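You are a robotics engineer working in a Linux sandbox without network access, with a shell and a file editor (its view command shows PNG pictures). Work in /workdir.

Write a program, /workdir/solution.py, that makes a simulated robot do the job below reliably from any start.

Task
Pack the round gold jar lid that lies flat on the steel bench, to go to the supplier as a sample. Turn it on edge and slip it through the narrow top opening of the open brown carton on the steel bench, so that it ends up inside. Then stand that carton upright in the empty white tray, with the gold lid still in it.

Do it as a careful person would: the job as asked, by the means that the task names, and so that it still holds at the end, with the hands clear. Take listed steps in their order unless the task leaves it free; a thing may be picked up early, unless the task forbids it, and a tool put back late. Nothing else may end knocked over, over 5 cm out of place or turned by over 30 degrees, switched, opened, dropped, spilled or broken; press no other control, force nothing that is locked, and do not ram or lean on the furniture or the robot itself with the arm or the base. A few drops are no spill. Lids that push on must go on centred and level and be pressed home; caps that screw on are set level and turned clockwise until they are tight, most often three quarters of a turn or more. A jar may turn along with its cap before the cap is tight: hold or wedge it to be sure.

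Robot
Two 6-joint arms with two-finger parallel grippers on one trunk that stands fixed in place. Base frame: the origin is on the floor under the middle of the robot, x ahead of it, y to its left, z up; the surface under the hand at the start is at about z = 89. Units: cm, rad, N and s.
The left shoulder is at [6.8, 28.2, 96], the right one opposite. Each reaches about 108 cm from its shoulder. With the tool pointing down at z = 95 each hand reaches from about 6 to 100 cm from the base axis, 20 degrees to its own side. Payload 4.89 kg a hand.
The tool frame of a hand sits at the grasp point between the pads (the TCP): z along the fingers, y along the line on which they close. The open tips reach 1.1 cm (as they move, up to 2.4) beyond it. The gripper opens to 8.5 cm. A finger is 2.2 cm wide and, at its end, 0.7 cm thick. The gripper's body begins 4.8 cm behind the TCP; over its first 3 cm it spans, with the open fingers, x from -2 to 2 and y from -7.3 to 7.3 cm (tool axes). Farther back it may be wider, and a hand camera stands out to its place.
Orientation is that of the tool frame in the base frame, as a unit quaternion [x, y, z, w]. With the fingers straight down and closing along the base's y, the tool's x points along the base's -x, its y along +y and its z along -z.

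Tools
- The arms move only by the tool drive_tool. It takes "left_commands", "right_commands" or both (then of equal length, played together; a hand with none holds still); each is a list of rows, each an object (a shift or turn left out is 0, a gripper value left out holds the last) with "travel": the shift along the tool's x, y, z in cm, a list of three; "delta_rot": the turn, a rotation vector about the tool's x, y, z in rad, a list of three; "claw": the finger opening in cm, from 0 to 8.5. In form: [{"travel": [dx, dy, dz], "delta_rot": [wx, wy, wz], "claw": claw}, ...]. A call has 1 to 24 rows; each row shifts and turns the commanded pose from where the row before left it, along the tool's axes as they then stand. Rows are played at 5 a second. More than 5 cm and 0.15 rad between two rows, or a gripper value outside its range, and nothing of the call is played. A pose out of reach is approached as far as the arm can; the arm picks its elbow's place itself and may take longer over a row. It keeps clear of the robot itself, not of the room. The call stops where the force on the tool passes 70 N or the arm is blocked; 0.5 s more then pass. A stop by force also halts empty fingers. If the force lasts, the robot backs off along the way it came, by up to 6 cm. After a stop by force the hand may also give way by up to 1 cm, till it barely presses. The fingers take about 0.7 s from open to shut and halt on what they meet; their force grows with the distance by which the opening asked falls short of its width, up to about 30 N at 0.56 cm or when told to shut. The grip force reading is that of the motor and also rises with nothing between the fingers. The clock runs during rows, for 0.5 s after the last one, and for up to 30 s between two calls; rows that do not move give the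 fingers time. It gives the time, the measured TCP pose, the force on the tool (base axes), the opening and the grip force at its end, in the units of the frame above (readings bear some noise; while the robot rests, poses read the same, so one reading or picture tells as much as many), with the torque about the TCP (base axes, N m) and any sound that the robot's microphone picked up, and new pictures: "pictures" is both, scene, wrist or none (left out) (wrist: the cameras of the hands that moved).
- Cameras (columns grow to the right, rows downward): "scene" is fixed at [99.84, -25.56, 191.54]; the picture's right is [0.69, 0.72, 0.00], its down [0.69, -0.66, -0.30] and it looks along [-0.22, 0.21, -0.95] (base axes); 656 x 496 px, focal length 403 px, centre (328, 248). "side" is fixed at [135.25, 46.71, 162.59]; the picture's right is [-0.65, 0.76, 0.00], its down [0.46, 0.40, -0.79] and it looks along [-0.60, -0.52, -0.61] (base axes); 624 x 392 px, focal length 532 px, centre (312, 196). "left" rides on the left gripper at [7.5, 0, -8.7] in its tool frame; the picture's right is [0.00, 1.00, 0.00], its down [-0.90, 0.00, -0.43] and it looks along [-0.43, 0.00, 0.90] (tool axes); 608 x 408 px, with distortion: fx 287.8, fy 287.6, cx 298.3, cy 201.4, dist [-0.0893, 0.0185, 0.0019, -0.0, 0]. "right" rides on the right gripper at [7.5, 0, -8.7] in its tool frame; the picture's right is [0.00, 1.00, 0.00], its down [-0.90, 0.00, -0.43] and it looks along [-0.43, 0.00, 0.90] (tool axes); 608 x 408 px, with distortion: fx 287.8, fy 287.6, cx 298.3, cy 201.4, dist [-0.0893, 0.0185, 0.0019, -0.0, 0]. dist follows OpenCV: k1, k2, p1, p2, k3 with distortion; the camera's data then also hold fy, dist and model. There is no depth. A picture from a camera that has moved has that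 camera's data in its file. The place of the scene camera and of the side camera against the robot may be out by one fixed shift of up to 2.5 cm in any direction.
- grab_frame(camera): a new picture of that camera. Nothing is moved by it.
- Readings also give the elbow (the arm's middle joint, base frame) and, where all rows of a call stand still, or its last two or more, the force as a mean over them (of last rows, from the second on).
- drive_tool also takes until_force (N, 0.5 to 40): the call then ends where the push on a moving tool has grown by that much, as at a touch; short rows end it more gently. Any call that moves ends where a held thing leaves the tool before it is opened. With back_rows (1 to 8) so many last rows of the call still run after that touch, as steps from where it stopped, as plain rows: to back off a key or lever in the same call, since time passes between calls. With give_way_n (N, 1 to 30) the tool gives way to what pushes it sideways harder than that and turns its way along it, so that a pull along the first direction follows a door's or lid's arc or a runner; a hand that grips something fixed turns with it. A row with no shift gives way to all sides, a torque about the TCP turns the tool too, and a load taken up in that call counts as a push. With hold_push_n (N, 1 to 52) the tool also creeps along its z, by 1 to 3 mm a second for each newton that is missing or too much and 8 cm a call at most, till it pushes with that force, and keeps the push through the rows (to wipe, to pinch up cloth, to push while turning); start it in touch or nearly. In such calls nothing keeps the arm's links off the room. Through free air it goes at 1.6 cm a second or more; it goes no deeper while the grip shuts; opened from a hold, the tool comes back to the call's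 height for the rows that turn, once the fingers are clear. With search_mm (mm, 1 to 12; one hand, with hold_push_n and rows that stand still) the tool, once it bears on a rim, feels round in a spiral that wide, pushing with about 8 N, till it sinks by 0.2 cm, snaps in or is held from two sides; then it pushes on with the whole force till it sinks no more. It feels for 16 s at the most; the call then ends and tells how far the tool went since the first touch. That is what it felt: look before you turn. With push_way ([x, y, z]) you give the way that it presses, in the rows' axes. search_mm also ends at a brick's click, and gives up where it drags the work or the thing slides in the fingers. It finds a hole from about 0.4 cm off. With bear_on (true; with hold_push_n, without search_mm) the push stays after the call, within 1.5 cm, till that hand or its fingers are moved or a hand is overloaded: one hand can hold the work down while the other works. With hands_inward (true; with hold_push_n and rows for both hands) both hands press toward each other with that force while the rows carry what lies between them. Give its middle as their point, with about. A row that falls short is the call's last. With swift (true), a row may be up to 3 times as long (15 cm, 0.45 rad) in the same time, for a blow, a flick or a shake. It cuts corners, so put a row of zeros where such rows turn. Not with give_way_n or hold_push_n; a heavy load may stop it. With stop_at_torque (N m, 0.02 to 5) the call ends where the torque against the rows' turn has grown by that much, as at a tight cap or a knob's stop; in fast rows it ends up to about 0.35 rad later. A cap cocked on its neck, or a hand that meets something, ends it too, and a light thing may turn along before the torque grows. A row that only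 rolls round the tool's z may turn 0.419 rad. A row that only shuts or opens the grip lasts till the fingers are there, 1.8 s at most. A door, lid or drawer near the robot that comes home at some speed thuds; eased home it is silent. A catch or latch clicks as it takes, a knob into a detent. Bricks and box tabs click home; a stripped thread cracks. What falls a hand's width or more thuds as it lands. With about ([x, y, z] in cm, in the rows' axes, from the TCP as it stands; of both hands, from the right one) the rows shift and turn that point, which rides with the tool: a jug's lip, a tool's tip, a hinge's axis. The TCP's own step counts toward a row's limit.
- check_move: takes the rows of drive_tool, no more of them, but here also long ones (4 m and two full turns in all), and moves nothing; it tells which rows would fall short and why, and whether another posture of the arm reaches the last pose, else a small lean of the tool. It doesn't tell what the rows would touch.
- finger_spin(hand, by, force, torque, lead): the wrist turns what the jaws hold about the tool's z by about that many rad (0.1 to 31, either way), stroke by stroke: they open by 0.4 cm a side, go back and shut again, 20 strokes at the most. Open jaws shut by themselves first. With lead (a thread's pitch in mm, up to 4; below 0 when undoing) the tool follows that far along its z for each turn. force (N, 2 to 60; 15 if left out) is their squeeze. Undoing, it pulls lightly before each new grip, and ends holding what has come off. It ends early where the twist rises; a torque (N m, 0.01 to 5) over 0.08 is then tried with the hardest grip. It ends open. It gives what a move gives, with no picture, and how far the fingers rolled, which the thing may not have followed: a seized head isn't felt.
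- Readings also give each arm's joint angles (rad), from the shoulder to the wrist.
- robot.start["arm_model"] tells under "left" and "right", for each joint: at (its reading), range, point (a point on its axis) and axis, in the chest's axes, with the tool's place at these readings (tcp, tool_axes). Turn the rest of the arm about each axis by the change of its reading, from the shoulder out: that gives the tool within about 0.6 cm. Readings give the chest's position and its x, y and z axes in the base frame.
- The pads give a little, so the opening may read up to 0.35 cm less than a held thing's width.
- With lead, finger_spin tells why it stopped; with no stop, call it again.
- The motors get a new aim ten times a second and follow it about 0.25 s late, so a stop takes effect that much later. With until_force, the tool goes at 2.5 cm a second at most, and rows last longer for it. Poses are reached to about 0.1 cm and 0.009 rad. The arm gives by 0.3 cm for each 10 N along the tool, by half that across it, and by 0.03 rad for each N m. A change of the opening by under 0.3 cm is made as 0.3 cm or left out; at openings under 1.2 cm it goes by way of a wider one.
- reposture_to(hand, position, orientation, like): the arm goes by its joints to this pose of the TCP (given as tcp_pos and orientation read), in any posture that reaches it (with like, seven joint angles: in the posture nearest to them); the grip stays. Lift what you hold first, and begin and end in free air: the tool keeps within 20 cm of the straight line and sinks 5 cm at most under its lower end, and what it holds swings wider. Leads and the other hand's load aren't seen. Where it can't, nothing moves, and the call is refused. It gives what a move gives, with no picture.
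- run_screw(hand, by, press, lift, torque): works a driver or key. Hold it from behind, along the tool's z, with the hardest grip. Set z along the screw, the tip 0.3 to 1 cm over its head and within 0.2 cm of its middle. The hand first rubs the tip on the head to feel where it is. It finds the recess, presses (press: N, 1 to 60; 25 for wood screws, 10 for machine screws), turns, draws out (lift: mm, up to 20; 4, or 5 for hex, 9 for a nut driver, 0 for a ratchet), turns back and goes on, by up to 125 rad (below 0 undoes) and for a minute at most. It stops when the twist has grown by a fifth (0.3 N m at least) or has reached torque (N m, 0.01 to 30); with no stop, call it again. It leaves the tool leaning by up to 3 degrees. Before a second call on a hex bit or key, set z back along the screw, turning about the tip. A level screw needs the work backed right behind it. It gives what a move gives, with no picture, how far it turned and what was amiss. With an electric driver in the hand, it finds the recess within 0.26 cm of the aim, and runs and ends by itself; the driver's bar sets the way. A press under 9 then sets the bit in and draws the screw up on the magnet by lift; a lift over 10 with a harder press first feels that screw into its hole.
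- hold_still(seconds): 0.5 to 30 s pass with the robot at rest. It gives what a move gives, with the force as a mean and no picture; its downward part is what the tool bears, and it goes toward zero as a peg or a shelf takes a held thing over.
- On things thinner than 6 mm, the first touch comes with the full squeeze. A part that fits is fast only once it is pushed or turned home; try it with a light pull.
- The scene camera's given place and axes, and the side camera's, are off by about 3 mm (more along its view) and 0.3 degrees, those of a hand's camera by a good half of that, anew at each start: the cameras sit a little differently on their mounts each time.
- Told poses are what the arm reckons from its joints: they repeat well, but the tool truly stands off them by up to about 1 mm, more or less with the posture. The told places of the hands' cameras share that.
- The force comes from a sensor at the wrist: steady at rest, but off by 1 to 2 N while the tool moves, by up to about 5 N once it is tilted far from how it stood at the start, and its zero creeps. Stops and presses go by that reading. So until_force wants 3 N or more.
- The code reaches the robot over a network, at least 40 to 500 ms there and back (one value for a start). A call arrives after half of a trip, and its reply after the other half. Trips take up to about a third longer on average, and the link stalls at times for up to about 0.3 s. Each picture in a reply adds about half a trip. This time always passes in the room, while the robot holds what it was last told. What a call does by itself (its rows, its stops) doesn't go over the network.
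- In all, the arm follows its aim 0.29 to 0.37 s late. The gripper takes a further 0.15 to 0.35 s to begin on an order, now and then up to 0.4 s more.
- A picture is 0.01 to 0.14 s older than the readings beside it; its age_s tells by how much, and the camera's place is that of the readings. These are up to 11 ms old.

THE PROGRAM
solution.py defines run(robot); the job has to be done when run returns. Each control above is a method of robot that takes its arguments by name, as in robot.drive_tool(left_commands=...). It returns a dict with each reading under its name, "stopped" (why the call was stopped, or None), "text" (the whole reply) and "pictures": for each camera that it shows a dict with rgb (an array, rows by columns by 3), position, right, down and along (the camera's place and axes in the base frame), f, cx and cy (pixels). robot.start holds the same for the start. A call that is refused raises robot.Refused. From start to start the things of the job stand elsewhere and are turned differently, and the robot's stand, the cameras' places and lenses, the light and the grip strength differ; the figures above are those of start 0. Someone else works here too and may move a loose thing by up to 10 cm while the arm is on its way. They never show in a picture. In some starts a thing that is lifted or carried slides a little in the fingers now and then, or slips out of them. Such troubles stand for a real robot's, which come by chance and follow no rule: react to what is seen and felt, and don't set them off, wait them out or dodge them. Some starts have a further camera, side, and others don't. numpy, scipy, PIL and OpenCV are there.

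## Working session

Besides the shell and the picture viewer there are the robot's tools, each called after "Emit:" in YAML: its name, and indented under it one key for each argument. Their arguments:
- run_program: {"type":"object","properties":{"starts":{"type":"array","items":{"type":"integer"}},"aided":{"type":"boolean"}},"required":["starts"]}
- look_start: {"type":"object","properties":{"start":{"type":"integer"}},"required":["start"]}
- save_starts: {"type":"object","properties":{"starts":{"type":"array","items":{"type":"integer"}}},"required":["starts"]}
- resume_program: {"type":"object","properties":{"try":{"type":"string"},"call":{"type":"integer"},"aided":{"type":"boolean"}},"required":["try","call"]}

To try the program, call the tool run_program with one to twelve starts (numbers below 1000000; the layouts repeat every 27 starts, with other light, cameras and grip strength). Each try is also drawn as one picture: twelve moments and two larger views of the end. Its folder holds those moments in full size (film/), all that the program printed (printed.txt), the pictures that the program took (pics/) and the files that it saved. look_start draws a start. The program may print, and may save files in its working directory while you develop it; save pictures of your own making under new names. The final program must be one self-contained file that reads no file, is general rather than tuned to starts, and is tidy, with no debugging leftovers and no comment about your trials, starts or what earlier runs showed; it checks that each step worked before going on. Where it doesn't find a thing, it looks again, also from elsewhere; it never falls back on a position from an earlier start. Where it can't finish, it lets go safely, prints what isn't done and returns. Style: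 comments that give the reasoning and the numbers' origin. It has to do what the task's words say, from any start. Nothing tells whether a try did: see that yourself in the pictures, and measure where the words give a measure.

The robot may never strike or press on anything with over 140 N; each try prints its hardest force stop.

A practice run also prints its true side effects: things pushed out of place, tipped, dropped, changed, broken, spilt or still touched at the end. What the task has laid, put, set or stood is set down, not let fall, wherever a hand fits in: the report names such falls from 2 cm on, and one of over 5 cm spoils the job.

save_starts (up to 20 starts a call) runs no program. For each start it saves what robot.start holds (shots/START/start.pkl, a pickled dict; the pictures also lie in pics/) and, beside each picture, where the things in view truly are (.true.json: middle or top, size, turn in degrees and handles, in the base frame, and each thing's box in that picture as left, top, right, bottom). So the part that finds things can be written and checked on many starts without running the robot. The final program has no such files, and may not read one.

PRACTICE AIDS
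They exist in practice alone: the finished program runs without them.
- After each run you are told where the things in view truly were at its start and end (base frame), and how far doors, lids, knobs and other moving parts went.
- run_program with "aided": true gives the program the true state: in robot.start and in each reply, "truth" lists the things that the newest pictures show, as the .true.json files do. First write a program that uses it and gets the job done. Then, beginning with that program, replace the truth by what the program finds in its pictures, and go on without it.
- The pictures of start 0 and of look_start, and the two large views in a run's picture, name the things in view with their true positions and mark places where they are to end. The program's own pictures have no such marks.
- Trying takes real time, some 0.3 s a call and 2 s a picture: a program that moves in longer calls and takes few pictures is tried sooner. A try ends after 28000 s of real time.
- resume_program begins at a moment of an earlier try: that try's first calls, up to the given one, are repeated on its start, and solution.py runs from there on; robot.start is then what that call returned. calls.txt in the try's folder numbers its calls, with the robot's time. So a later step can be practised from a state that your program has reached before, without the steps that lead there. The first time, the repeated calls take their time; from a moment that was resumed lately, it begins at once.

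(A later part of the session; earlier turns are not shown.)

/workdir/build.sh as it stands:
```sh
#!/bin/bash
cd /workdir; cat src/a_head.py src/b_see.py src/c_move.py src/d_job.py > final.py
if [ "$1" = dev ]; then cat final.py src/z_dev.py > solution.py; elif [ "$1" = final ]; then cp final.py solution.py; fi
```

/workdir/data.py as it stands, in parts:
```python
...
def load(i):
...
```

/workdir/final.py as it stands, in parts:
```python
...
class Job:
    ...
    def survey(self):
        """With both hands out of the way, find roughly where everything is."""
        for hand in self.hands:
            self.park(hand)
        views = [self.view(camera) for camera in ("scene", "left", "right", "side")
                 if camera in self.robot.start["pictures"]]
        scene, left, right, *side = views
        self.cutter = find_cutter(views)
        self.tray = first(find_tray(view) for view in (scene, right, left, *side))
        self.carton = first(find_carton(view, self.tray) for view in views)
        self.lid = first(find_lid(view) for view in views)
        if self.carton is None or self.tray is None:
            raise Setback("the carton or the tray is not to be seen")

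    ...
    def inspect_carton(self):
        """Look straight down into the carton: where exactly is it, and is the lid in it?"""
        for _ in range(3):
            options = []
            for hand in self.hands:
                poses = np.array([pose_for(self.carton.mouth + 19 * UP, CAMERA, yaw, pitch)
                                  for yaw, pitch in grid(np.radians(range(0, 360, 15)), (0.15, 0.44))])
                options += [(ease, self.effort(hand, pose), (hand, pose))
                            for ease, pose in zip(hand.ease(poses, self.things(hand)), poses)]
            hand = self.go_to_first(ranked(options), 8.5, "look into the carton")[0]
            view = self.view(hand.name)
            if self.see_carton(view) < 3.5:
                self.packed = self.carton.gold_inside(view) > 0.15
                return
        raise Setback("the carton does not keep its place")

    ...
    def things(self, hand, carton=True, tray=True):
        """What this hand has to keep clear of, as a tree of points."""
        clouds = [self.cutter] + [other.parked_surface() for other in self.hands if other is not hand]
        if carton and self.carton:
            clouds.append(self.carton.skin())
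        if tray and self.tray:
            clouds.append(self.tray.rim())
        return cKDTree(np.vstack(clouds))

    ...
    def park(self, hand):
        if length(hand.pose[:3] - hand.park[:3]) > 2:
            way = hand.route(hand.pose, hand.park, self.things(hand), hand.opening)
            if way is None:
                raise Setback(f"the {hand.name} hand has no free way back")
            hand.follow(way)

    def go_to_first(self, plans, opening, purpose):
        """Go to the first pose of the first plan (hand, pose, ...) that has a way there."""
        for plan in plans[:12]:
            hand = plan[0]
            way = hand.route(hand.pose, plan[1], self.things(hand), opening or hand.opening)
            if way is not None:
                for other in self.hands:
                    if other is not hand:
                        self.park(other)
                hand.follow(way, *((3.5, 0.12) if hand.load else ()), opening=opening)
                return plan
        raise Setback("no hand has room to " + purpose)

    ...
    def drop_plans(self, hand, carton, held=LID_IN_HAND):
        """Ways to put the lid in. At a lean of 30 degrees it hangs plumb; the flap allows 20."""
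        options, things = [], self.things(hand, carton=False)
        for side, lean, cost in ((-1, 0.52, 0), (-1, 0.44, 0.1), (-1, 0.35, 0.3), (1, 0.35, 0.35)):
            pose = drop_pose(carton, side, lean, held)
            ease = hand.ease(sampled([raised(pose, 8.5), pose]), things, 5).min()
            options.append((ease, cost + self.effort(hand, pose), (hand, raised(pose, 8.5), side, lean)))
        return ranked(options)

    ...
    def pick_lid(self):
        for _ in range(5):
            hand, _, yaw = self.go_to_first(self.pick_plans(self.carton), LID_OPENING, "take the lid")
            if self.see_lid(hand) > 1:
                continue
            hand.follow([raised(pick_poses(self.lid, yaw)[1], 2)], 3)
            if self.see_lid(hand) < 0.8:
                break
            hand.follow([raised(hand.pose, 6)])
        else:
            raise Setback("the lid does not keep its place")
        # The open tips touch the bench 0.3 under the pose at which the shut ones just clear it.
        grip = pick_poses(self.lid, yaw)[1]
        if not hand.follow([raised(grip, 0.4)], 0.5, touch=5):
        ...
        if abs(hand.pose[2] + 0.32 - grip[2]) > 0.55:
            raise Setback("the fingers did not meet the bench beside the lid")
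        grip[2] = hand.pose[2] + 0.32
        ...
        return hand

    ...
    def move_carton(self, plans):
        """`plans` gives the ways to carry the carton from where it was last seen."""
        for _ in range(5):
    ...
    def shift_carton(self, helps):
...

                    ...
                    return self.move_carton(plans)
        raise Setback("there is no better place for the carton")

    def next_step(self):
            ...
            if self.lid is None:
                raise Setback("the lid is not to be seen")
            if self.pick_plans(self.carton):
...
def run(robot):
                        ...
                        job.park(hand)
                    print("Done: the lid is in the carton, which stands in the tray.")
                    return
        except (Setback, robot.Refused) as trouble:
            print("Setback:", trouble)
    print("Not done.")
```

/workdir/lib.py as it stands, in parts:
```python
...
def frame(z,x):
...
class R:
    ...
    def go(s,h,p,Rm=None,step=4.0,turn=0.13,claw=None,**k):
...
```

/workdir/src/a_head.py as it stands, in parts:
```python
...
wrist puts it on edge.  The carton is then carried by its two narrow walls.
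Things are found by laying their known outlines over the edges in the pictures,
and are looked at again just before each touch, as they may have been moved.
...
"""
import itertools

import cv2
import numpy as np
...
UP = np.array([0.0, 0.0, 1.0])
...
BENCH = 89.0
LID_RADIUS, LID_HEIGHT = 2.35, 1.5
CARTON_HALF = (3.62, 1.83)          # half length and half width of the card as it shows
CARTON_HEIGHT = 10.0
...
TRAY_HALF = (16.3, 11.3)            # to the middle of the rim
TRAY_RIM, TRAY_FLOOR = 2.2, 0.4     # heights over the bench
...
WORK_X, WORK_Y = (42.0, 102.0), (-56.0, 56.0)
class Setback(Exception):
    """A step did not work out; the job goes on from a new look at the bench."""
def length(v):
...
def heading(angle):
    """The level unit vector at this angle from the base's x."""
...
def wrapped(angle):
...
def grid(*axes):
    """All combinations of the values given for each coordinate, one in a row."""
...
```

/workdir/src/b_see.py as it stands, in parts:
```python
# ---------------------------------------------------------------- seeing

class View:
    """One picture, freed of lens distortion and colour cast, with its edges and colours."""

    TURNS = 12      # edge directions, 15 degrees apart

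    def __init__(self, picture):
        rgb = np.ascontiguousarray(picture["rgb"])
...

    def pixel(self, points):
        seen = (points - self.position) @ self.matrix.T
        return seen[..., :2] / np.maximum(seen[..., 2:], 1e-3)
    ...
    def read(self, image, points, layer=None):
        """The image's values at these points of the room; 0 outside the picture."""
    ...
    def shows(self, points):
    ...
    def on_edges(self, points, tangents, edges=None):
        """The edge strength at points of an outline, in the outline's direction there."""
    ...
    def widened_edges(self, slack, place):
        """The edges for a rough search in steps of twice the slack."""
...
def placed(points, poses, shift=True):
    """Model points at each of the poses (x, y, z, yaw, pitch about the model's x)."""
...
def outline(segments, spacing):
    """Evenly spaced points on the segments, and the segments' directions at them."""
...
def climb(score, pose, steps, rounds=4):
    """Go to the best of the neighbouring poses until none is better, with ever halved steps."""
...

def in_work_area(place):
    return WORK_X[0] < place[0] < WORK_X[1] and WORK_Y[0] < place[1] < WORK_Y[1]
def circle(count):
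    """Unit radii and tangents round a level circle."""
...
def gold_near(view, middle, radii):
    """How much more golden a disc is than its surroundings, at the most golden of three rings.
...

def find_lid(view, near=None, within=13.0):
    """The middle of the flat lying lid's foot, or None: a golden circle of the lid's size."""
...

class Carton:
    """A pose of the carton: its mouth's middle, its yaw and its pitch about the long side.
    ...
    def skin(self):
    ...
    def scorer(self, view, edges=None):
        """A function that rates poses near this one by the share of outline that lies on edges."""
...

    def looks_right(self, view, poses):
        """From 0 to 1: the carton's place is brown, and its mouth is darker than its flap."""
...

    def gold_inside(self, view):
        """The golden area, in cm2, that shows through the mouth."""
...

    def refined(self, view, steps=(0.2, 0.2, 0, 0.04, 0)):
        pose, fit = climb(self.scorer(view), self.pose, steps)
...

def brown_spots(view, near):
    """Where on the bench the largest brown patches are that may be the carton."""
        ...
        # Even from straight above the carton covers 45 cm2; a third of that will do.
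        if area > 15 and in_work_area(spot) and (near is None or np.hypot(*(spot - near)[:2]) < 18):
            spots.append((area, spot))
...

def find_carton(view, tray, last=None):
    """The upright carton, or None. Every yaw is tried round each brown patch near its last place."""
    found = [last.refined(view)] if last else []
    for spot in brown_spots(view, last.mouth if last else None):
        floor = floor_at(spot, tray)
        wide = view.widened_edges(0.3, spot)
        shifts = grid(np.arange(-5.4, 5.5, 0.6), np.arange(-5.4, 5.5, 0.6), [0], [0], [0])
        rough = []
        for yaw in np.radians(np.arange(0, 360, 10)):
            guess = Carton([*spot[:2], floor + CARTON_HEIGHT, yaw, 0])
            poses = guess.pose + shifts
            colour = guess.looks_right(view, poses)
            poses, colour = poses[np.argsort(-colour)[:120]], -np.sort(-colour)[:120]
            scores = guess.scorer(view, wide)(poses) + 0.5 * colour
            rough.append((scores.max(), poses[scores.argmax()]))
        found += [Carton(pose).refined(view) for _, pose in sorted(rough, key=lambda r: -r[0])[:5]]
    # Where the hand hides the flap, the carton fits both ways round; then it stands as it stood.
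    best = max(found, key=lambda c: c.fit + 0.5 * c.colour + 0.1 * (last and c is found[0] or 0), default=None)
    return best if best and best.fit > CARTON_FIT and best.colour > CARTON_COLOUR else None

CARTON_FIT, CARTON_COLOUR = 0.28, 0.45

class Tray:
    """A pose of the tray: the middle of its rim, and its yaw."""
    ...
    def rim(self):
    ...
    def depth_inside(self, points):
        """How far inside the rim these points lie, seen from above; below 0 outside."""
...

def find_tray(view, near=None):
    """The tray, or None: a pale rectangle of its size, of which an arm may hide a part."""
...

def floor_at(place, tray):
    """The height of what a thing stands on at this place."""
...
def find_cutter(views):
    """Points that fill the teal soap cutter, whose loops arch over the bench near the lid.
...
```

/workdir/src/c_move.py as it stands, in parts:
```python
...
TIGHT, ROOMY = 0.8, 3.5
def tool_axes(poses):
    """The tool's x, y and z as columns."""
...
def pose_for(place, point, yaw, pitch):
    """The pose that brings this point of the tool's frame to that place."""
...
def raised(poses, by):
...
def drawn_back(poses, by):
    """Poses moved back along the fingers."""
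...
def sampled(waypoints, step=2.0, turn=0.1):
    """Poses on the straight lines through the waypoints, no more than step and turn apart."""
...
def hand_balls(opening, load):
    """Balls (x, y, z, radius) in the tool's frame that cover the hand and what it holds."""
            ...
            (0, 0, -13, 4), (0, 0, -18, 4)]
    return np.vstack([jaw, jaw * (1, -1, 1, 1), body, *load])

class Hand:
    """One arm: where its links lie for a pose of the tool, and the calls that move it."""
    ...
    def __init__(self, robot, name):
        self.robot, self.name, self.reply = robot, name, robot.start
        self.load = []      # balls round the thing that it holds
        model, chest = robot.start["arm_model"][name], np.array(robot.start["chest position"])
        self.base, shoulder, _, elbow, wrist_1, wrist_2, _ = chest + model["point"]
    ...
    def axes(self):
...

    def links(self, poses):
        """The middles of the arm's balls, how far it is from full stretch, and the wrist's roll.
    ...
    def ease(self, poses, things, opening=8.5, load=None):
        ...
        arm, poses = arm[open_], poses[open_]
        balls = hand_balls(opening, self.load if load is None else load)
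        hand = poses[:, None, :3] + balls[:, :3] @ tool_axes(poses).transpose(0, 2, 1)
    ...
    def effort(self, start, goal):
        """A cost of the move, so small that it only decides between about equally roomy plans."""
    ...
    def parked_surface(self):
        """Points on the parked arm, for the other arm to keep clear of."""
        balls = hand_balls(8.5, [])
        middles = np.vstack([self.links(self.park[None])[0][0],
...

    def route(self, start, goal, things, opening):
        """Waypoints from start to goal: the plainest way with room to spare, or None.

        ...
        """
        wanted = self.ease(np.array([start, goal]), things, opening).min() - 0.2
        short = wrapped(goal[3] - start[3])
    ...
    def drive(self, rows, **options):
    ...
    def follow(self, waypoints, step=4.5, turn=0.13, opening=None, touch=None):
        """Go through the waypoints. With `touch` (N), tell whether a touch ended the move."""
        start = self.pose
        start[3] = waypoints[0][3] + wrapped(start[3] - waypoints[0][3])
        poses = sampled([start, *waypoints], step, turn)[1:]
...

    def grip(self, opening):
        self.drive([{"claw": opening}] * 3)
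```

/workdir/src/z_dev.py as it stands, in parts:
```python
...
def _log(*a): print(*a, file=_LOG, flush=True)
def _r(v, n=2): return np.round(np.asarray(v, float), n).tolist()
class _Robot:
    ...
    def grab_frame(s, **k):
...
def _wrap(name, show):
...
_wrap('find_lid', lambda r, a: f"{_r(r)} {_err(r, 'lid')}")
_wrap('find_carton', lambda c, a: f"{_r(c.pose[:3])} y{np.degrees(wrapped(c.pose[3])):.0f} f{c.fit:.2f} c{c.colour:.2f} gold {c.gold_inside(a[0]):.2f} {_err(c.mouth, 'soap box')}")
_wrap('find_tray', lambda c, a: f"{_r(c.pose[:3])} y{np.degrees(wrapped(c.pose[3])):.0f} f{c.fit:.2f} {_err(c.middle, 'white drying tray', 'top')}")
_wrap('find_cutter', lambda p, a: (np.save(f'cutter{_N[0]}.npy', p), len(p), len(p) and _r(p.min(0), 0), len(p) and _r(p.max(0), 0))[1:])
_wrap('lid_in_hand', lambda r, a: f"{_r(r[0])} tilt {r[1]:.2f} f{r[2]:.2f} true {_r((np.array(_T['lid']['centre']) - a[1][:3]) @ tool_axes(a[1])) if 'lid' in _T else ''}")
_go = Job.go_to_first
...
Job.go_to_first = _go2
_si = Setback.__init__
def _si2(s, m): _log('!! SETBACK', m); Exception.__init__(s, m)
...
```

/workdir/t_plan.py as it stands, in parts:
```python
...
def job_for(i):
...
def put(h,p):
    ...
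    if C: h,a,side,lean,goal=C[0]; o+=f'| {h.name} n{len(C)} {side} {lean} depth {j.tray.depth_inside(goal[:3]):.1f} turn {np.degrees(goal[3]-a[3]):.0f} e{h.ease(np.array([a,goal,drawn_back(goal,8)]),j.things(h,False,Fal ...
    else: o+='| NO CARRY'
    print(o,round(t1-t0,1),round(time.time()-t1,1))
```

```bash
cd /workdir && python3 - <<'E'
import re
p='src/b_see.py'; s=open(p).read()
# mask of the hand
s=s.replace('''    def pixel(self, points):
''','''    def disregard(self, balls):
        """What these balls hide is to count half way between being there and not being there."""
        hidden = np.zeros(self.brown.shape, np.uint8)
        depths = (balls[:, :3] - self.position) @ self.matrix[2]
        for ball, depth in zip(balls[depths > 4], depths[depths > 4]):
            middle = np.rint(self.pixel(ball[:3])).astype(int).tolist()
            cv2.circle(hidden, middle, round(ball[3] * self.focal / depth), 1, -1)
        self.brown[hidden > 0] = 0.5
        self.edges[:, hidden > 0] = 0.3

    def pixel(self, points):
''')
a=s.index('def find_lid('); b=s.index('class Carton:')
s=s[:a]+'''def find_lid(views, near=None):
    """The middle of the flat lying lid's foot, or None: a golden circle of the lid's size."""
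    top = BENCH + LID_HEIGHT - 0.1
    radii, tangents = circle(32)
    ring = radii * (LID_RADIUS - 0.05)
    if near is None:
        area = grid(np.arange(*WORK_X, 0.5), np.arange(*WORK_Y, 0.5), [top])
    else:
        area = grid(*[np.arange(c - MOVED, c + MOVED, 0.4) for c in near[:2]], [top])
    found = []
    for view in views:
        spots = area[view.shows(area)]
        if not len(spots):
            continue
        wide = view.widened_edges(0.2, spots[length(spots - view.position).argmin()])
        rough = view.on_edges(spots[:, None] + ring[::2], tangents[::2], wide).mean(1)
        for _ in range(6):
            spot = spots[rough.argmax()]
            rough[length(spots - spot) < LID_RADIUS] = 0
            spot, fit = climb(lambda s: view.on_edges(s[:, None] + ring, tangents).mean(1),
                              spot, (0.2, 0.2, 0), 3)
            gold = gold_near(view, spot, radii)
            if fit > LID_FIT and gold > 0.03:
                found.append((fit + min(gold, 0.2) - 0.04 * view.doubt, spot))
    return np.append(max(found, key=lambda f: f[0])[1][:2], BENCH) if found else None


def find_lid_on_edge(view, foot, yaw):
    """The foot of the lid that stands near this place and faces the camera, or None.

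    Its near edge shows all round, and of its far edge the top.
    """
    radii, tangents = circle(40)
    top = radii[:, 1] > 0.6
    points = np.vstack([radii + UP * 0.28, radii[top] - UP * 0.28]) * (LID_RADIUS - 0.03)
    tangents = np.vstack([tangents, tangents[top]])

    def score(poses, edges=None):
        return view.on_edges(placed(points, poses), placed(tangents, poses, False), edges).mean(1)

    middles = foot + LID_RADIUS * UP + np.arange(-1.5, 1.6, 0.1)[:, None] * heading(yaw)
    poses = np.array([(*middle, yaw + np.pi / 2, np.pi / 2) for middle in middles])
    pose, fit = climb(score, poses[score(poses, view.widened_edges(0.1, foot)).argmax()], (0.08, 0.08, 0, 0, 0), 2)
    LAST[:] = [fit]
    return pose[:3] - LID_RADIUS * UP if fit > 0.1 else None

LAST = []


'''+s[b:]
a=s.index('    def looks_right('); b=s.index('    def gold_inside')
s=s[:a]+'''    def brown_share(self, view, poses):
        return view.read(view.brown, placed(self.SKIN[::2] * 0.9, poses)).mean(1)

    def colour(self, view, poses):
        """From 0 to 0.5: the carton's place is brown, and its mouth is darker than its flap."""
        mouth, flap = (view.read(view.bright, placed(p, poses)).mean(1) for p in (self.MOUTH, self.FLAP))
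        darker = np.clip(2 * (flap - mouth) / (flap + mouth + 0.01), 0, 1)
        return 0.35 * self.brown_share(view, poses) + 0.15 * darker

'''+s[b:]
a=s.index('    def refined('); b=s.index('def brown_spots')
s=s[:a]+'''    def refined(self, view, bonus=0.0):
        """The best fit near this pose, after its rating; the rating is 0 if it is no carton."""
        pose, fit = climb(self.scorer(view), self.pose, (0.2, 0.2, 0, 0.04, 0))
        likely = fit > CARTON_FIT and self.brown_share(view, pose[None])[0] > 0.5
        carton = Carton(pose); carton.fit = fit; carton.brown = self.brown_share(view, pose[None])[0]
        return likely * (fit + self.colour(view, pose[None])[0] + bonus), carton


'''+s[b:]
a=s.index('def find_carton('); b=s.index('class Tray:')
s=s[:a]+'''def find_carton(view, tray, last=None):
    """The upright carton, or None. Every yaw is tried round each brown patch near its last place."""
    # Where the hand hides the flap, the carton fits both ways round; then it stands as it stood.
    found = [last.refined(view, 0.1)] if last else []
    for spot in brown_spots(view, last.mouth if last else None):
        wide = view.widened_edges(0.3, spot)
        shifts = grid(np.arange(-5.4, 5.5, 0.6), np.arange(-5.4, 5.5, 0.6), [0], [0], [0])
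        rough = []
        for yaw in np.radians(np.arange(0, 360, 10)):
            guess = Carton([*spot[:2], floor_at(spot, tray) + CARTON_HEIGHT, yaw, 0])
            poses = guess.pose + shifts
            colour = guess.colour(view, poses)
            poses, colour = poses[np.argsort(-colour)[:120]], -np.sort(-colour)[:120]
            scores = guess.scorer(view, wide)(poses) + colour
            rough.append((scores.max(), poses[scores.argmax()]))
        found += [Carton(pose).refined(view) for _, pose in sorted(rough, key=lambda r: -r[0])[:5]]
    return best_of(found)


'''+s[b:]
a=s.index('def find_tray('); b=s.index('def floor_at')
s=s[:a]+'''def find_tray(view, last=None, within=MOVED):
    """The tray, or None: a pale rectangle of its size, of which an arm may hide a part."""
    def score(poses, edges=None, every=1):
        return view.on_edges(placed(Tray.EDGE[::every], poses),
                             placed(Tray.TANGENT[::every], poses, False), edges).mean(1)

    def refined(pose, bonus=0.0):
        pose, fit = climb(score, pose, (0.4, 0.4, 0, 0.02, 0), 3)
        tray = Tray(pose); tray.fit = fit
        return (fit > TRAY_FIT) * (fit + bonus), tray

    top = [BENCH + TRAY_RIM - 0.1]
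    if last is None:
        spots = grid(np.arange(WORK_X[0] + 8, WORK_X[1] + 12, 1.2), np.arange(*WORK_Y, 1.2), top, [0], [0])
    else:
        spots = grid(*[np.arange(c - within, c + within, 1.0) for c in last.middle[:2]], top, [0], [0])
    wide = view.widened_edges(0.6, np.median(spots[:, :3], 0))
    rough = []
    for yaw in np.radians(np.arange(0, 180, 5)):
        poses = spots + (0, 0, 0, yaw, 0)
        poses = poses[view.read(view.pale, placed(Tray.FLOOR, poses)).mean(1) > 0.35]
        if len(poses):
            scores = score(poses, wide, 2)
            rough.append((scores.max(), poses[scores.argmax()]))
    found = [refined(pose) for _, pose in sorted(rough, key=lambda r: -r[0])[:4]]
    return best_of(found + ([refined(last.pose, 0.1)] if last else []))


'''+s[b:]
s=s.replace('''def in_work_area(''','''def best_of(rated):
    """The thing with the highest rating over 0, from pairs of rating and thing; else None."""
    return max([(0, None), *rated], key=lambda pair: pair[0])[1]


def in_work_area(''')
s=s.replace("np.hypot(*(spot - near)[:2]) < 18","length((spot - near)[:2]) < MOVED + 5")
s=s.replace('''# ---------------------------------------------------------------- seeing
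''','''# ---------------------------------------------------------------- seeing

# A thing counts as found from these mean edge strengths along its outline. One in plain view
# gives 0.5 to 0.7, and the steel's reflections give 0.1 to 0.2.
LID_FIT, CARTON_FIT, TRAY_FIT = 0.38, 0.3, 0.5
MOVED = 13.0        # how far from its last place a thing is sought: 10, and the cameras' doubt

''')
open(p,'w').write(s.rstrip()+'\n\n\n')

p='src/a_head.py'; s=open(p).read()
s=s.replace("import itertools\n","import itertools\nfrom types import SimpleNamespace\n")
open(p,'w').write(s)

p='src/c_move.py'; s=open(p).read()
s=s.replace('''        self.load = []      # balls round the thing that it holds
''','''        self.load = None    # what it holds
''')
s=s.replace('''    def links(self, poses):''','''    def balls(self):
        """Balls round the hand and its load, where they now are in the room."""
        balls = hand_balls(self.opening, self.load)
        return np.column_stack([self.pose[:3] + balls[:, :3] @ self.axes.T, balls[:, 3]])

    def links(self, poses):''')
s=s.replace("self.load if load is None else load)","load or self.load)")
s=s.replace("body, *load])","body, *(load.balls if load else [])])")
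s=s.replace("hand_balls(8.5, [])","hand_balls(8.5, None)")
a=s.index('    def grip(')
s=s[:a]+'''    def grip(self, opening):
        self.drive([{"claw": opening}] * 3)

    def holds(self):
        """The pads give a little, so the opening may read up to 0.35 under the load's width."""
        return self.load is not None and abs(self.opening - self.load.width) < 0.35

    def check_hold(self):
        if not self.holds():
            raise Setback(f"the {self.load.name} is not between the fingers")

    def take(self, load, opening):
        self.grip(opening)
        self.load = load
        self.check_hold()

    def set_down(self, pose, opening):
        """Lower the load until it touches, which is expected at this pose, and let go."""
        self.check_hold()
        if not self.follow([raised(pose, -1)], 0.3, touch=4):
            raise Setback(f"the {self.load.name} meets nothing to stand on")
        self.let_go(opening)

    def let_go(self, opening):
        self.load = None
        self.grip(opening)


'''
open(p,'w').write(s)
E
cat > src/d_job.py <<'E'
# ---------------------------------------------------------------- the job

CAMERA = np.array([7.5, 0, -8.7])       # in the tool's frame
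# The flat lid is taken with the fingers 30 degrees below level: any lower, and the hand's plug
# would touch the bench. The pads' lower corners are then 0.15 over the bench, just past the
# lid's middle, which lies at AT_TIPS in the tool's frame.
LOW_PITCH = np.radians(60)
AT_TIPS = np.array([-0.68, 0, 1.66])
PAD_END, PAD_HALF = 2.13, 1.1           # a pad's end beyond the TCP when shut on the lid; half its width
LID_OPENING = 7.0
SAG = 1.5                               # how far a load may slide down in the fingers and still pass
CARRY = TRAY_RIM + SAG + 0.7            # the carried carton's bottom over the bench
GRIP_DEPTH = 2.4                        # the TCP under the carton's rim


def lid_load(rest=None, middle=AT_TIPS):
    """`rest` is the pose at which the load can be let go if the work has to be broken off."""
    return SimpleNamespace(name="lid", width=2 * LID_RADIUS, balls=[(*middle, LID_RADIUS)], rest=rest)


def carton_load(grip):
    """Two balls on the carton's middle line cover what reaches out beyond the fingers."""
    balls = [(*(-depth * UP @ tool_axes(grip)), 4.5) for depth in (0, 3)]
    return SimpleNamespace(name="carton", width=2 * CARTON_HALF[0] + 0.05, balls=balls, rest=grip)


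def low_pose(lid, yaw):
    """The pose that grips the flat lying lid."""
    return pose_for(lid + UP * LID_HEIGHT / 2, AT_TIPS, yaw, LOW_PITCH)


def swing_poses(lid, foot, yaw, turn):
    """From the low pose to the lid standing on edge at `foot`. The hand turns while it is upright."""
    over, upright = (LID_RADIUS + SAG) * UP, LOW_PITCH - np.pi / 2
    return np.array([pose_for(place, AT_TIPS, *angles) for place, *angles in (
        (lid + over, yaw, LOW_PITCH), (foot + over, yaw, LOW_PITCH), (foot + over, yaw, 0.26),
        (foot + over, yaw + turn, 0.26), (foot + over, yaw + turn, upright),
        (foot + LID_RADIUS * UP, yaw + turn, upright))])


def tip_pose(place, height, yaw, pitch):
    """The pose with the lowest point of the pads at this height over the place."""
    return pose_for(place + height * UP, (-PAD_HALF * np.sign(pitch), 0, PAD_END), yaw, pitch)


def drop_pose(carton, side, pitch):
    """The pose with the lid in the mouth, and the camera on the flap's side (1) or the other (-1).

    The fingertips stay 0.2 over the rim: inside they would have no room to open.
    """
    return tip_pose(carton.mouth, 0.2, carton.pose[3] + side * np.pi / 2, pitch)


def grip_pose(carton, side, lean):
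    """The pose with the pads on the carton's narrow walls, and the camera on that side.

    The hand may lean away from the flap, which adds reach where the flap is on the far side.
    """
    return np.array([*(carton.mouth - GRIP_DEPTH * UP), carton.pose[3] + side * np.pi / 2, side * lean])


def first(results):
    return next((r for r in results if r is not None), None)


class Job:
    """A plan names a hand and the pose where it starts, and is rated by its ease and its cost."""

    def __init__(self, robot):
        self.robot = robot
        self.hands = [Hand(robot, "left"), Hand(robot, "right")]
        self.lid = self.carton = self.tray = self.tray_in_scene = None
        self.cutter = np.zeros((0, 3))
        self.lid_let_in = self.packed = False
        self.setbacks, self.dice = 0, np.random.default_rng(0)

    # Getting about

    def things(self, hand, carton, tray=True):
        """What this hand has to keep clear of, as a tree of points."""
        clouds = [self.cutter] + [other.parked_surface() for other in self.hands if other is not hand]
        if carton:
            clouds.append(carton.skin())
        if tray and self.tray:
            clouds.append(self.tray.rim())
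        return cKDTree(np.vstack(clouds))

    def ranked(self, plans):
        """The plans that have room, best first. Each setback gives the lesser ones more of a chance."""
        chance = 0.3 * min(self.setbacks, 4)
        return sorted((plan for plan in plans if plan.ease >= TIGHT),
                      key=lambda plan: plan.cost - plan.ease + chance * self.dice.random())

    def park(self, hand):
        if length(hand.pose[:3] - hand.park[:3]) > 2:
            way = hand.route(hand.park, self.things(hand, self.carton), hand.opening)
            if way is None:
                raise Setback(f"the {hand.name} hand has no free way back")
            hand.follow(way)

    def begin(self, plans, opening, purpose):
        """Go to the start of the first plan that has a free way there."""
        for plan in plans[:12]:
            hand = plan.hand
            way = hand.route(plan.start, self.things(hand, self.carton), opening or hand.opening)
            if way is not None:
                for other in self.hands:
                    if other is not hand:
                        self.park(other)
                hand.follow(way, *((2.5, 0.12) if hand.load else ()), opening=opening)
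                return plan
        raise Setback("no hand has room to " + purpose)

    def close_in(self, plans, see, nearer, opening, purpose):
        """Approach a thing with a look at the plan's start and another at the `nearer` pose.

        `see` tells how far the thing is from where it was expected. If that is more than the
        cameras account for, it has been moved, and the plans are made anew.
        """
        for _ in range(5):
            plan = self.begin(plans(), opening, purpose)
            off = see(plan.hand)
            if off == np.inf:
                break
            if off < 1:
                plan.hand.follow([nearer(plan)], 2.5)
                if see(plan.hand) < 0.8:
                    return plan
                plan.hand.follow([plan.start], 2.5)
        raise Setback(f"things are not where they should be to {purpose}")

    def clear_hands(self):
        """After a setback: put back what a hand still holds, and get the hands off the bench."""
        for hand in self.hands:
            if hand.holds():
                rest, carton = hand.load.rest, None if hand.load.name == "carton" else self.carton
                way = hand.route(raised(rest, CARRY), self.things(hand, carton), hand.opening)
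                if way is None:
                    raise Setback(f"the {hand.load.name} has no free way back")
                hand.follow(way, 2.5, 0.12)
                hand.set_down(rest, 8.5)
            if hand.pose[2] < BENCH + CARTON_HEIGHT + 5:
                hand.let_go(8.5)
                hand.follow([raised(hand.pose, 7)], 2)
            hand.load = None

    # Looking

    def view(self, camera):
        return View(self.robot.grab_frame(camera=camera)["pictures"][camera])

    def look_down(self, eye, purpose):
        """Bring a hand's camera to this place, looking about straight down."""
        plans = []
        for hand in self.hands:
            poses = np.array([pose_for(eye, CAMERA, yaw, pitch)
                              for yaw, pitch in grid(np.radians(range(0, 360, 15)), (0.15, 0.44))])
            plans += [SimpleNamespace(hand=hand, start=pose, ease=ease, cost=hand.effort(hand.pose, pose))
                      for pose, ease in zip(poses, hand.ease(poses, self.things(hand, self.carton)))]
        return self.begin(self.ranked(plans), 8.5, purpose).hand

    def search(self, find):
        """Carry a camera over the bench until `find` makes something out. From 40 up it covers 55."""
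        for eye in grid((58, 72), (30, 0, -30), [BENCH + 40]):
            try:
                found = find(self.view(self.look_down(eye, "search the bench").name))
            except Setback:
                continue
            if found is not None:
                return found
        return None

    def survey(self):
        """With both hands out of the way, find roughly where everything is."""
        for hand in self.hands:
            self.park(hand)
        views = [self.view(camera) for camera in ("scene", "right", "left", "side")
                 if camera in self.robot.start["pictures"]]
        self.cutter = find_cutter(views)
        self.tray_in_scene = find_tray(views[0])
        tray = self.tray_in_scene or first(map(find_tray, views[1:])) or self.search(find_tray)
        if tray is None:
            raise Setback("the tray is not to be seen")
        # A hand's camera knows its own place better than a fixed one does.
        self.tray = first(find_tray(view, tray, 4) for view in views[1:3]) or tray
        carton = (first(find_carton(view, self.tray) for view in views)
                  or self.search(lambda view: find_carton(view, self.tray)))
        if carton is None:
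            raise Setback("no upright carton is to be seen")
        self.carton, self.lid = carton, find_lid(views)

    def see_lid(self, hand):
        """Take the lid's place from this hand's camera, and tell by how much it had been off."""
        lid = find_lid([self.view(hand.name)], self.lid)
        if lid is None:
            return np.inf
        lid[2] = floor_at(lid, self.tray)
        off, self.lid = length((lid - self.lid)[:2]), lid
        return off

    def see_carton(self, hand, view=None):
        """Take the carton's pose from this hand's camera, and tell by how much it had been off."""
        view = view or self.view(hand.name)
        view.disregard(hand.balls())
        carton = find_carton(view, self.tray, self.carton)
        if carton is None:
            return np.inf
        off, self.carton = length(carton.skin() - self.carton.skin()).max(), carton
        return off

    def lid_shows_in_carton(self):
        """Look straight down into the carton. The lid in it shows 1.3 to 4 cm2 of gold."""
        for _ in range(3):
            hand = self.look_down(self.carton.mouth + 19 * UP, "look into the carton")
            view = self.view(hand.name)
            if self.see_carton(hand, view) < 3.5:
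                return self.carton.gold_inside(view) > 0.15
        raise Setback("the carton is not where it was seen")

    def in_tray(self):
        """An upright carton's middle is at least 1.9 inside the rim or as far outside."""
        return self.tray.depth_inside(self.carton.mouth) > 0

    def tray_has_moved(self):
        """Judged by the scene camera against its own earlier picture, so that its offset drops out."""
        before = self.tray_in_scene
        now = before and find_tray(self.view("scene"), before)
        return now is not None and np.abs(before.depth_inside(now.rim())).max() > 1.5

    # The lid

    def drop_plans(self, hand, carton, pitches=(0, 0.44, -0.44)):
        """Ways to put the lid in. A lean adds reach; from the flap's side the camera sees most."""
        plans, things = [], self.things(hand, None)
        for side, pitch in itertools.product((1, -1), pitches):
            pose = drop_pose(carton, side, pitch)
            start = raised(pose, 8.5)
            plans.append(SimpleNamespace(hand=hand, start=start, side=side, pitch=pitch,
                                         ease=hand.ease(sampled([start, pose]), things, 5).min(),
                                         cost=abs(pitch) + 0.2 * (side < 0) + hand.effort(hand.pose, pose)))
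        return self.ranked(plans)

    def lid_plans(self, carton):
        """Ways to take the lid and stand it on edge, where it lies or a little towards the hand."""
        plans = []
        for hand in self.hands:
            things = self.things(hand, carton)
            for drop, yaw in itertools.product(self.drop_plans(hand, carton)[:1], np.radians(range(0, 360, 8))):
                grip = low_pose(self.lid, yaw)
                start = raised(grip, 8) - (*(3 * heading(yaw)), 0, 0)
                at_grip = hand.ease(sampled([start, raised(grip, 2), grip]), things, LID_OPENING).min()
                if at_grip < TIGHT:
                    continue
                for back, turn in itertools.product((0, 5, 10), (0, 0.7, -0.7, 1.4, -1.4)):
                    foot = self.lid - back * heading(yaw)
                    foot[2] = floor_at(foot, self.tray)
                    again = tip_pose(foot, 0.4, yaw + turn, drop.pitch)
                    way = sampled([*swing_poses(self.lid, foot, yaw, turn), again, raised(again, 14)], 3, 0.2)
                    ease = min(at_grip, hand.ease(way, things, 5.6, lid_load()).min())
                    cost = (0.5 * hand.effort(hand.pose, start) + hand.effort(again, drop.start) + drop.cost
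                            - drop.ease + 0.06 * back + 0.4 * abs(turn))
                    plans.append(SimpleNamespace(hand=hand, start=start, yaw=yaw, foot=foot, turn=turn,
                                                 pitch=drop.pitch, ease=ease, cost=cost))
                    if ease >= at_grip:
                        break
        return self.ranked(plans)

    def take_flat_lid(self):
        plan = self.close_in(lambda: self.lid_plans(self.carton), self.see_lid,
                             lambda plan: raised(low_pose(self.lid, plan.yaw), 2), LID_OPENING, "take the lid")
        hand, grip = plan.hand, low_pose(self.lid, plan.yaw)
        # The open tips touch the bench 0.32 under the pose at which the shut ones just clear it.
        if not hand.follow([raised(grip, 0.4)], 0.5, touch=5):
            hand.follow([raised(grip, -1)], 0.2, touch=5)
        if abs(hand.pose[2] + 0.32 - grip[2]) > 0.55:
            raise Setback("the fingers did not meet the bench beside the lid")
        grip[2] = hand.pose[2] + 0.32
        hand.follow([grip])
        hand.take(lid_load(grip), 3.8)
        return plan

    def turn_lid_on_edge(self, plan):
        """Stand the lid up and take it anew, deep between the pads: their tips alone would lose it."""
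        hand, yaw = plan.hand, plan.yaw + plan.turn
        *swing, standing = swing_poses(self.lid, plan.foot, plan.yaw, plan.turn)
        self.lid = None
        hand.follow(swing, 1.5)
        hand.set_down(standing, 5.7)
        self.view(hand.name)
        hand.follow([tip_pose(plan.foot, 0.4, yaw, plan.pitch)], 0.6, 0.1)
        foot = find_lid_on_edge(self.view(hand.name), plan.foot, yaw)
        if foot is None:
            raise Setback("the lid does not stand on edge")
        grip = tip_pose(foot, 0.4, yaw, plan.pitch)
        hand.follow([grip])
        # Let go at a tilt of over 25 degrees, the lid lies down again.
        middle = (foot + LID_RADIUS * UP - grip[:3]) @ tool_axes(grip)
        rest = pose_for(foot + LID_RADIUS * UP, middle, yaw, plan.pitch + (0.55 if plan.pitch <= 0 else -0.55))
        hand.take(lid_load(rest, middle), 3.8)
        hand.follow([raised(grip, 6)], 2)

    def put_lid_in(self, hand, pitch):
        hand.check_hold()
        plan = self.close_in(lambda: self.drop_plans(hand, self.carton, [pitch]), self.see_carton,
                             lambda plan: raised(drop_pose(self.carton, plan.side, pitch), 3), None, "put the lid in")
        pose = drop_pose(self.carton, plan.side, pitch)
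        if hand.follow([pose], 0.5, touch=4):
            raise Setback("the lid met the carton's rim")
        self.see_carton(hand)
        hand.check_hold()
        hand.let_go(5.3)
        self.lid_let_in = True
        hand.follow([raised(pose, 8)], 2)

    # The carton

    def carry_plans(self, carton, spots, costs, turns):
        """Ways to take this carton and stand it at one of the spots, turned by one of the turns."""
        plans = []
        which, turn = grid(range(len(spots)), np.append(turns, np.subtract(turns, 2 * np.pi))).T
        which = which.astype(int)
        for hand, side, lean in itertools.product(self.hands, (-1, 1), (0, 0.26, 0.52)):
            things, grip = self.things(hand, None, False), grip_pose(carton, side, lean)
            start = drawn_back(grip, 7.5)
            at_grip = hand.ease(np.array([start, grip, raised(grip, CARRY)]), things).min()
            if at_grip < TIGHT:
                continue
            goals = np.tile(grip, (len(turn), 1))
            goals[:, :3] = spots[which] + (CARTON_HEIGHT - GRIP_DEPTH) * UP
            goals[:, 3] += turn
            ease = np.min([hand.ease(p, things) for p in (goals, raised(goals, CARRY), drawn_back(goals, 8))], 0)
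            ease = np.minimum(ease, at_grip)
            cost = costs[which] + 0.2 * np.abs(turn) + lean + 0.2 * (side > 0) + hand.effort(hand.pose, grip)
            for i in np.argsort(cost - ease)[:8]:
                way = hand.ease(raised(sampled([grip, goals[i]]), CARRY), things, 7.3, carton_load(grip))
                plans.append(SimpleNamespace(hand=hand, start=start, side=side, lean=lean, goal=goals[i],
                                             ease=min(ease[i], way.min()), cost=cost[i]))
        return self.ranked(plans)

    def tray_plans(self, carton):
        # The carton's corners lie 4.2 from its middle; 6.7 leaves 2.5 for the doubt about the tray.
        a, b = np.subtract(TRAY_HALF, 6.7)
        spots = grid(np.linspace(-a, a, 7), np.linspace(-b, b, 5), [0]) @ self.tray.axes.T + self.tray.middle
        spots[:, 2] = BENCH + TRAY_FLOOR
        costs = 0.35 * (TRAY_HALF[1] - self.tray.depth_inside(spots)) + 0.02 * length(spots - carton.mouth)
        return self.carry_plans(carton, spots, costs, np.radians(range(0, 360, 20)))

    def move_carton(self, plans):
        """`plans` gives the ways to carry the carton from where it was last seen."""
        plan = self.close_in(lambda: plans(self.carton), self.see_carton,
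                             lambda plan: drawn_back(grip_pose(self.carton, plan.side, plan.lean), 4.7),
                             8.5, "carry the carton")
        hand, goal, grip = plan.hand, plan.goal, grip_pose(self.carton, plan.side, plan.lean)
        if hand.follow([drawn_back(grip, 4.5), grip], 0.5, touch=4):
            raise Setback("the fingers met the carton's rim")
        # 0.4 short of its width the jaws hold the light carton well below their full force.
        hand.take(carton_load(grip), 6.9)
        hand.follow([raised(grip, CARRY)], 1.5)
        hand.follow([raised(grip, CARRY), raised(goal, CARRY)], 2.2, 0.1)
        if self.tray_has_moved():
            raise Setback("the tray has been moved")
        hand.set_down(goal, 8.5)
        self.carton = Carton([*(goal[:3] + GRIP_DEPTH * UP), goal[3] - plan.side * np.pi / 2, 0])
        hand.follow([drawn_back(hand.pose, 8)], 2)

    def shift_carton(self, ways_on):
        """Stand the carton on a free spot from which `ways_on` finds a plan for the next step.

        The spot lies between the things of the job, where there is sure to be bench.
        """
        others = [self.tray.rim(), self.carton.skin()] + ([] if self.lid is None else [self.lid[None]])
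        between = Delaunay(np.vstack(others)[:, :2])
        spots = grid(range(-24, 25, 6), range(-24, 25, 6), [0]) + (*self.carton.mouth[:2], BENCH)
        spots = spots[(between.find_simplex(spots[:, :2]) >= 0) & (self.tray.depth_inside(spots) < -7.5)]
        if self.lid is not None:
            spots = spots[length(spots - self.lid) > 10]
        for spot in sorted(spots, key=lambda s: length(s - self.carton.mouth)):
            for turn in np.radians((0, 45, -45, 90, -90, 135, -135, 180)):
                there = Carton([*(spot + CARTON_HEIGHT * UP), self.carton.pose[3] + turn, 0])

                def plans(carton):
                    return self.carry_plans(carton, spot[None], np.zeros(1),
                                            [(there.pose[3] - carton.pose[3]) % (2 * np.pi)])

                if plans(self.carton) and ways_on(there):
                    return self.move_carton(plans)
        raise Setback("there is no better place for the carton")

    # The whole

    def check_packed(self):
        """Whether the lid is in the carton. If it is not, it is known afterwards where it lies."""
        self.packed = self.lid_shows_in_carton()
        if not self.packed and self.lid is None:
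            self.survey()
            if self.lid is None:
                self.lid = self.search(lambda view: find_lid([view]))
            if self.lid is None and not self.lid_let_in:
                raise Setback("the lid is not to be seen")
            # Let go in the mouth and nowhere else to be found, it lies in the carton's shadow.
            self.packed = self.lid is None
        return self.packed

    def work(self):
        """Do step after step, each chosen by a look into the carton, until none is left."""
        for _ in range(6):
            if not self.check_packed():
                if self.lid_plans(self.carton):
                    plan = self.take_flat_lid()
                    self.turn_lid_on_edge(plan)
                    self.put_lid_in(plan.hand, plan.pitch)
                else:
                    self.shift_carton(self.lid_plans)
            elif self.in_tray():
                return
            elif self.tray_plans(self.carton):
                self.move_carton(self.tray_plans)
            else:
                self.shift_carton(self.tray_plans)
        raise Setback("the steps do not lead to the end")


def run(robot):
    job = Job(robot)
    while job.setbacks < 8:
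        try:
            job.clear_hands()
            job.survey()
            job.work()
            job.survey()
            if not job.in_tray():
                raise Setback("the carton is not in the tray")
            print("Done: the lid is in the carton, which stands in the tray.")
            return
        except (Setback, robot.Refused) as trouble:
            job.setbacks += 1
            print("Setback:", trouble)
    try:
        job.clear_hands()
        for hand in job.hands:
            job.park(hand)
    except (Setback, robot.Refused) as trouble:
        print("The hands could not be cleared:", trouble)
    print("Not done:", "" if job.packed else "the lid is not in the carton, and",
          "the carton does not stand in the tray.")
E
python3 - <<'E'
p='/workdir/src/c_move.py'; s=open(p).read()
s=s.replace('''    def route(self, start, goal, things, opening):
        """Waypoints from start to goal:''','''    def route(self, goal, things, opening):
        """Waypoints to the goal:''')
s=s.replace('''        wanted = self.ease(np.array([start, goal])''','''        start = self.pose
        wanted = self.ease(np.array([start, goal])''')
open(p,'w').write(s)
p='/workdir/src/z_dev.py'; s=open(p).read()
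s=s.replace("c{c.colour:.2f}","b{c.brown:.2f}")
a=s.index("_wrap('lid_in_hand'"); b=s.index("_si = Setback")
s=s[:a]+'''_wrap('find_lid_on_edge', lambda r, a: f"{_r(r)} shift {(r - a[1]) @ heading(a[2]):.2f} f{LAST[0]:.2f} true {_r((np.array(_T['lid']['centre']) - a[1]) @ np.array([heading(a[2]), heading(a[2] + np.pi / 2), UP]).T) if 'lid' in _T else ''}")
_go = Job.begin
def _go2(s, plans, opening, purpose):
    _log('>>', purpose, len(plans), plans and (plans[0].hand.name, *[f'{k} {_r(x, 1 if k != "pitch" else 2)}' for k, x in vars(plans[0]).items() if k not in ('hand', 'start', 'cost')])); return _go(s, plans, opening, purpose)
Job.begin = _go2
'''+s[b:]
open(p,'w').write(s)
E
./build.sh dev; cat > t_plan2.py <<'E'
from t_plan import *
for i in range(27):
    j,s=job_for(i); t0=time.time(); o=f'{i:2d} '
    P=j.lid_plans(j.carton); t1=time.time()
    if P:
        p=P[0]; h=p.hand; w=h.route(p.start,j.things(h,j.carton),7)
        o+=f'{h.name} n{len(P)} yaw {np.degrees(wrapped(p.yaw)):.0f} back {length(p.foot-j.lid):.0f} turn {p.turn} pitch {p.pitch} e{p.ease:.1f} way {None if w is None else len(w)} '
        put(h,tip_pose(p.foot,6.4,p.yaw+p.turn,p.pitch)); h.load=lid_load(None,np.array([0,0,.2])); D=j.drop_plans(h,j.carton,[p.pitch]); w=h.route(D[0].start,j.things(h,j.carton),4.7); h.load=None
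        o+=f'drop side {D[0].side} e{D[0].ease:.1f} way {None if w is None else (len(w),len(sampled(w,2.5,.12)),round(w[:,2].max()))} '; put(h,h.park)
    else: o+='NO PICK '
    t2=time.time(); C=j.tray_plans(j.carton)
    if C: c=C[0]; o+=f'| {c.hand.name} {c.side} {c.lean} depth {j.tray.depth_inside(c.goal[:3]):.1f} turn {np.degrees(c.goal[3]-c.start[3]):.0f} e{c.ease:.1f}'
    else: o+='| NO CARRY'
    print(o,round(t1-t0,1),round(time.time()-t2,1))
E
python3 t_plan2.py
```

```text
 0 left n26 yaw -80 back 5 turn -1.4 pitch -0.44 e3.5 way 2 drop side 1 e3.5 way (6, 13, 110) | NO CARRY 0.6 0.1
 1 left n12 yaw -104 back 0 turn 0 pitch 0 e3.5 way 2 drop side 1 e3.5 way (2, 13, 110) | right -1 0 depth 11.3 turn -20 e3.5 0.5 0.6
 2 left n41 yaw -112 back 5 turn 0.7 pitch 0 e3.5 way 2 drop side 1 e3.5 way (2, 17, 110) | right -1 0 depth 11.3 turn -40 e3.5 0.8 0.7
 3 left n9 yaw -88 back 0 turn 0 pitch 0 e3.5 way 2 drop side -1 e3.5 way (6, 25, 110) | right 1 0.26 depth 11.3 turn 0 e3.5 0.2 0.4
 4 left n21 yaw -80 back 0 turn -0.7 pitch -0.44 e3.5 way 2 drop side 1 e3.5 way (6, 22, 110) | right -1 0 depth 11.3 turn 0 e3.5 0.4 0.4
 5 left n16 yaw -80 back 0 turn 0 pitch 0 e3.5 way 2 drop side -1 e3.5 way (6, 15, 110) | right -1 0 depth 11.3 turn 0 e3.5 0.3 0.5
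 6 left n36 yaw -112 back 10 turn -0.7 pitch 0 e3.5 way 2 drop side 1 e3.5 way (6, 15, 110) | right -1 0 depth 9.0 turn 0 e1.6 0.9 0.2
 7 left n15 yaw -112 back 0 turn 0 pitch 0 e3.5 way 2 drop side -1 e3.5 way (6, 16, 110) | right -1 0.26 depth 11.3 turn 0 e3.5 0.3 0.4
 8 left n18 yaw -104 back 0 turn 0 pitch 0 e3.5 way 2 drop side 1 e3.5 way (2, 14, 110) | left -1 0 depth 11.3 turn 0 e3.5 0.4 1.1
 9 left n14 yaw -88 back 0 turn 0 pitch 0 e3.5 way 2 drop side 1 e3.5 way (2, 15, 110) | right 1 0.26 depth 11.3 turn -200 e3.5 0.3 0.3
10 left n8 yaw -80 back 0 turn 0 pitch 0 e3.5 way 2 drop side 1 e3.5 way (2, 13, 110) | right 1 0.26 depth 9.9 turn 120 e3.5 0.3 0.2
11 left n25 yaw -104 back 0 turn -0.7 pitch -0.44 e3.5 way 2 drop side 1 e3.5 way (6, 26, 110) | right -1 0.26 depth 11.3 turn -20 e3.5 0.5 0.4
12 left n20 yaw -104 back 0 turn 0 pitch 0 e3.5 way 2 drop side 1 e3.5 way (2, 18, 110) | right -1 0 depth 11.3 turn 0 e3.5 0.4 0.6
13 left n49 yaw -104 back 5 turn 0 pitch 0 e3.5 way 2 drop side -1 e3.5 way (6, 14, 110) | right -1 0 depth 11.3 turn 0 e3.5 0.7 0.4
14 left n10 yaw -88 back 0 turn 0 pitch 0 e3.5 way 2 drop side 1 e3.5 way (2, 12, 110) | left -1 0 depth 11.3 turn 0 e3.5 0.2 1.1
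15 left n17 yaw -88 back 0 turn -0.7 pitch 0 e3.5 way 2 drop side -1 e3.5 way (6, 15, 110) | right -1 0 depth 11.3 turn 0 e3.5 0.4 0.6
16 left n25 yaw -128 back 0 turn 0 pitch 0 e3.5 way 2 drop side 1 e3.5 way (2, 10, 110) | right 1 0 depth 11.3 turn 0 e2.2 0.5 0.4
17 left n21 yaw -64 back 0 turn 0 pitch 0 e3.5 way 2 drop side 1 e3.5 way (2, 13, 110) | right 1 0 depth 11.3 turn 0 e3.5 0.4 0.6
18 left n11 yaw -104 back 0 turn 0 pitch 0 e3.5 way 2 drop side -1 e3.5 way (6, 13, 110) | right -1 0.26 depth 11.3 turn 0 e3.5 0.4 0.5
19 left n16 yaw -96 back 0 turn 0 pitch 0 e3.5 way 2 drop side 1 e3.5 way (2, 18, 110) | right 1 0 depth 11.3 turn 0 e3.5 0.5 1.0
20 left n17 yaw -104 back 0 turn 0 pitch 0 e3.5 way 2 drop side 1 e3.5 way (2, 16, 110) | right 1 0 depth 11.3 turn 0 e3.5 0.5 0.6
21 NO PICK | left -1 0.26 depth 11.3 turn 0 e3.5 0.1 0.5
22 right n32 yaw 136 back 0 turn 0 pitch 0 e3.4 way 2 drop side -1 e3.5 way (2, 11, 110) | right 1 0 depth 11.3 turn 0 e3.5 0.3 0.7
23 left n30 yaw -104 back 10 turn 0 pitch 0 e3.5 way 2 drop side 1 e3.5 way (2, 10, 110) | left -1 0.26 depth 11.3 turn 0 e3.5 0.6 0.7
24 left n24 yaw -88 back 0 turn 0 pitch 0 e3.5 way 2 drop side 1 e3.5 way (6, 13, 110) | right 1 0 depth 11.3 turn 0 e3.5 0.5 0.7
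25 left n10 yaw -104 back 0 turn 0 pitch 0 e3.5 way 2 drop side -1 e3.5 way (6, 21, 110) | right -1 0.52 depth 11.3 turn 0 e3.5 0.4 0.3
26 right n2 yaw -16 back 10 turn -0.7 pitch 0 e1.7 way 2 drop side 1 e3.5 way (2, 16, 110) | right 1 0.52 depth 11.3 turn 80 e3.4 0.3 0.2
```

```bash
cd /workdir && python3 - <<'E'
p='src/d_job.py'; s=open(p).read()
s=s.replace('''        plans = []
        for hand in self.hands:
            things = self.things(hand, carton)
''','''        plans = []
        # The bench reaches at least as near to the robot as the things that stand on it.
        front = min(self.lid[0], self.carton.mouth[0], self.tray.rim()[:, 0].min())
        for hand in self.hands:
            things = self.things(hand, carton)
''')
s=s.replace('''                    foot[2] = floor_at(foot, self.tray)
''','''                    if foot[0] < front:
                        continue
                    foot[2] = floor_at(foot, self.tray)
''')
open(p,'w').write(s)
E
./build.sh dev; python3 t_plan2.py | awk '$1==26||$1==22||$1==6||$1==23||$1==2||$1==0'
```

```text
 0 left n11 yaw -80 back 5 turn -1.4 pitch -0.44 e3.5 way 2 drop side 1 e3.5 way (6, 13, 110) | NO CARRY 0.3 0.1
 2 left n29 yaw -112 back 5 turn 0.7 pitch 0 e3.5 way 2 drop side 1 e3.5 way (2, 17, 110) | right -1 0 depth 11.3 turn -40 e3.5 0.5 0.7
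 6 left n13 yaw -112 back 10 turn -0.7 pitch 0 e3.5 way 2 drop side 1 e3.5 way (6, 15, 110) | right -1 0 depth 9.0 turn 0 e1.6 0.6 0.2
22 right n32 yaw 136 back 0 turn 0 pitch 0 e3.4 way 2 drop side -1 e3.5 way (2, 11, 110) | right 1 0 depth 11.3 turn 0 e3.5 0.2 0.7
23 left n30 yaw -104 back 10 turn 0 pitch 0 e3.5 way 2 drop side 1 e3.5 way (2, 10, 110) | left -1 0.26 depth 11.3 turn 0 e3.5 0.6 0.5
26 NO PICK | right 1 0.52 depth 11.3 turn 80 e3.4 0.3 0.4
```

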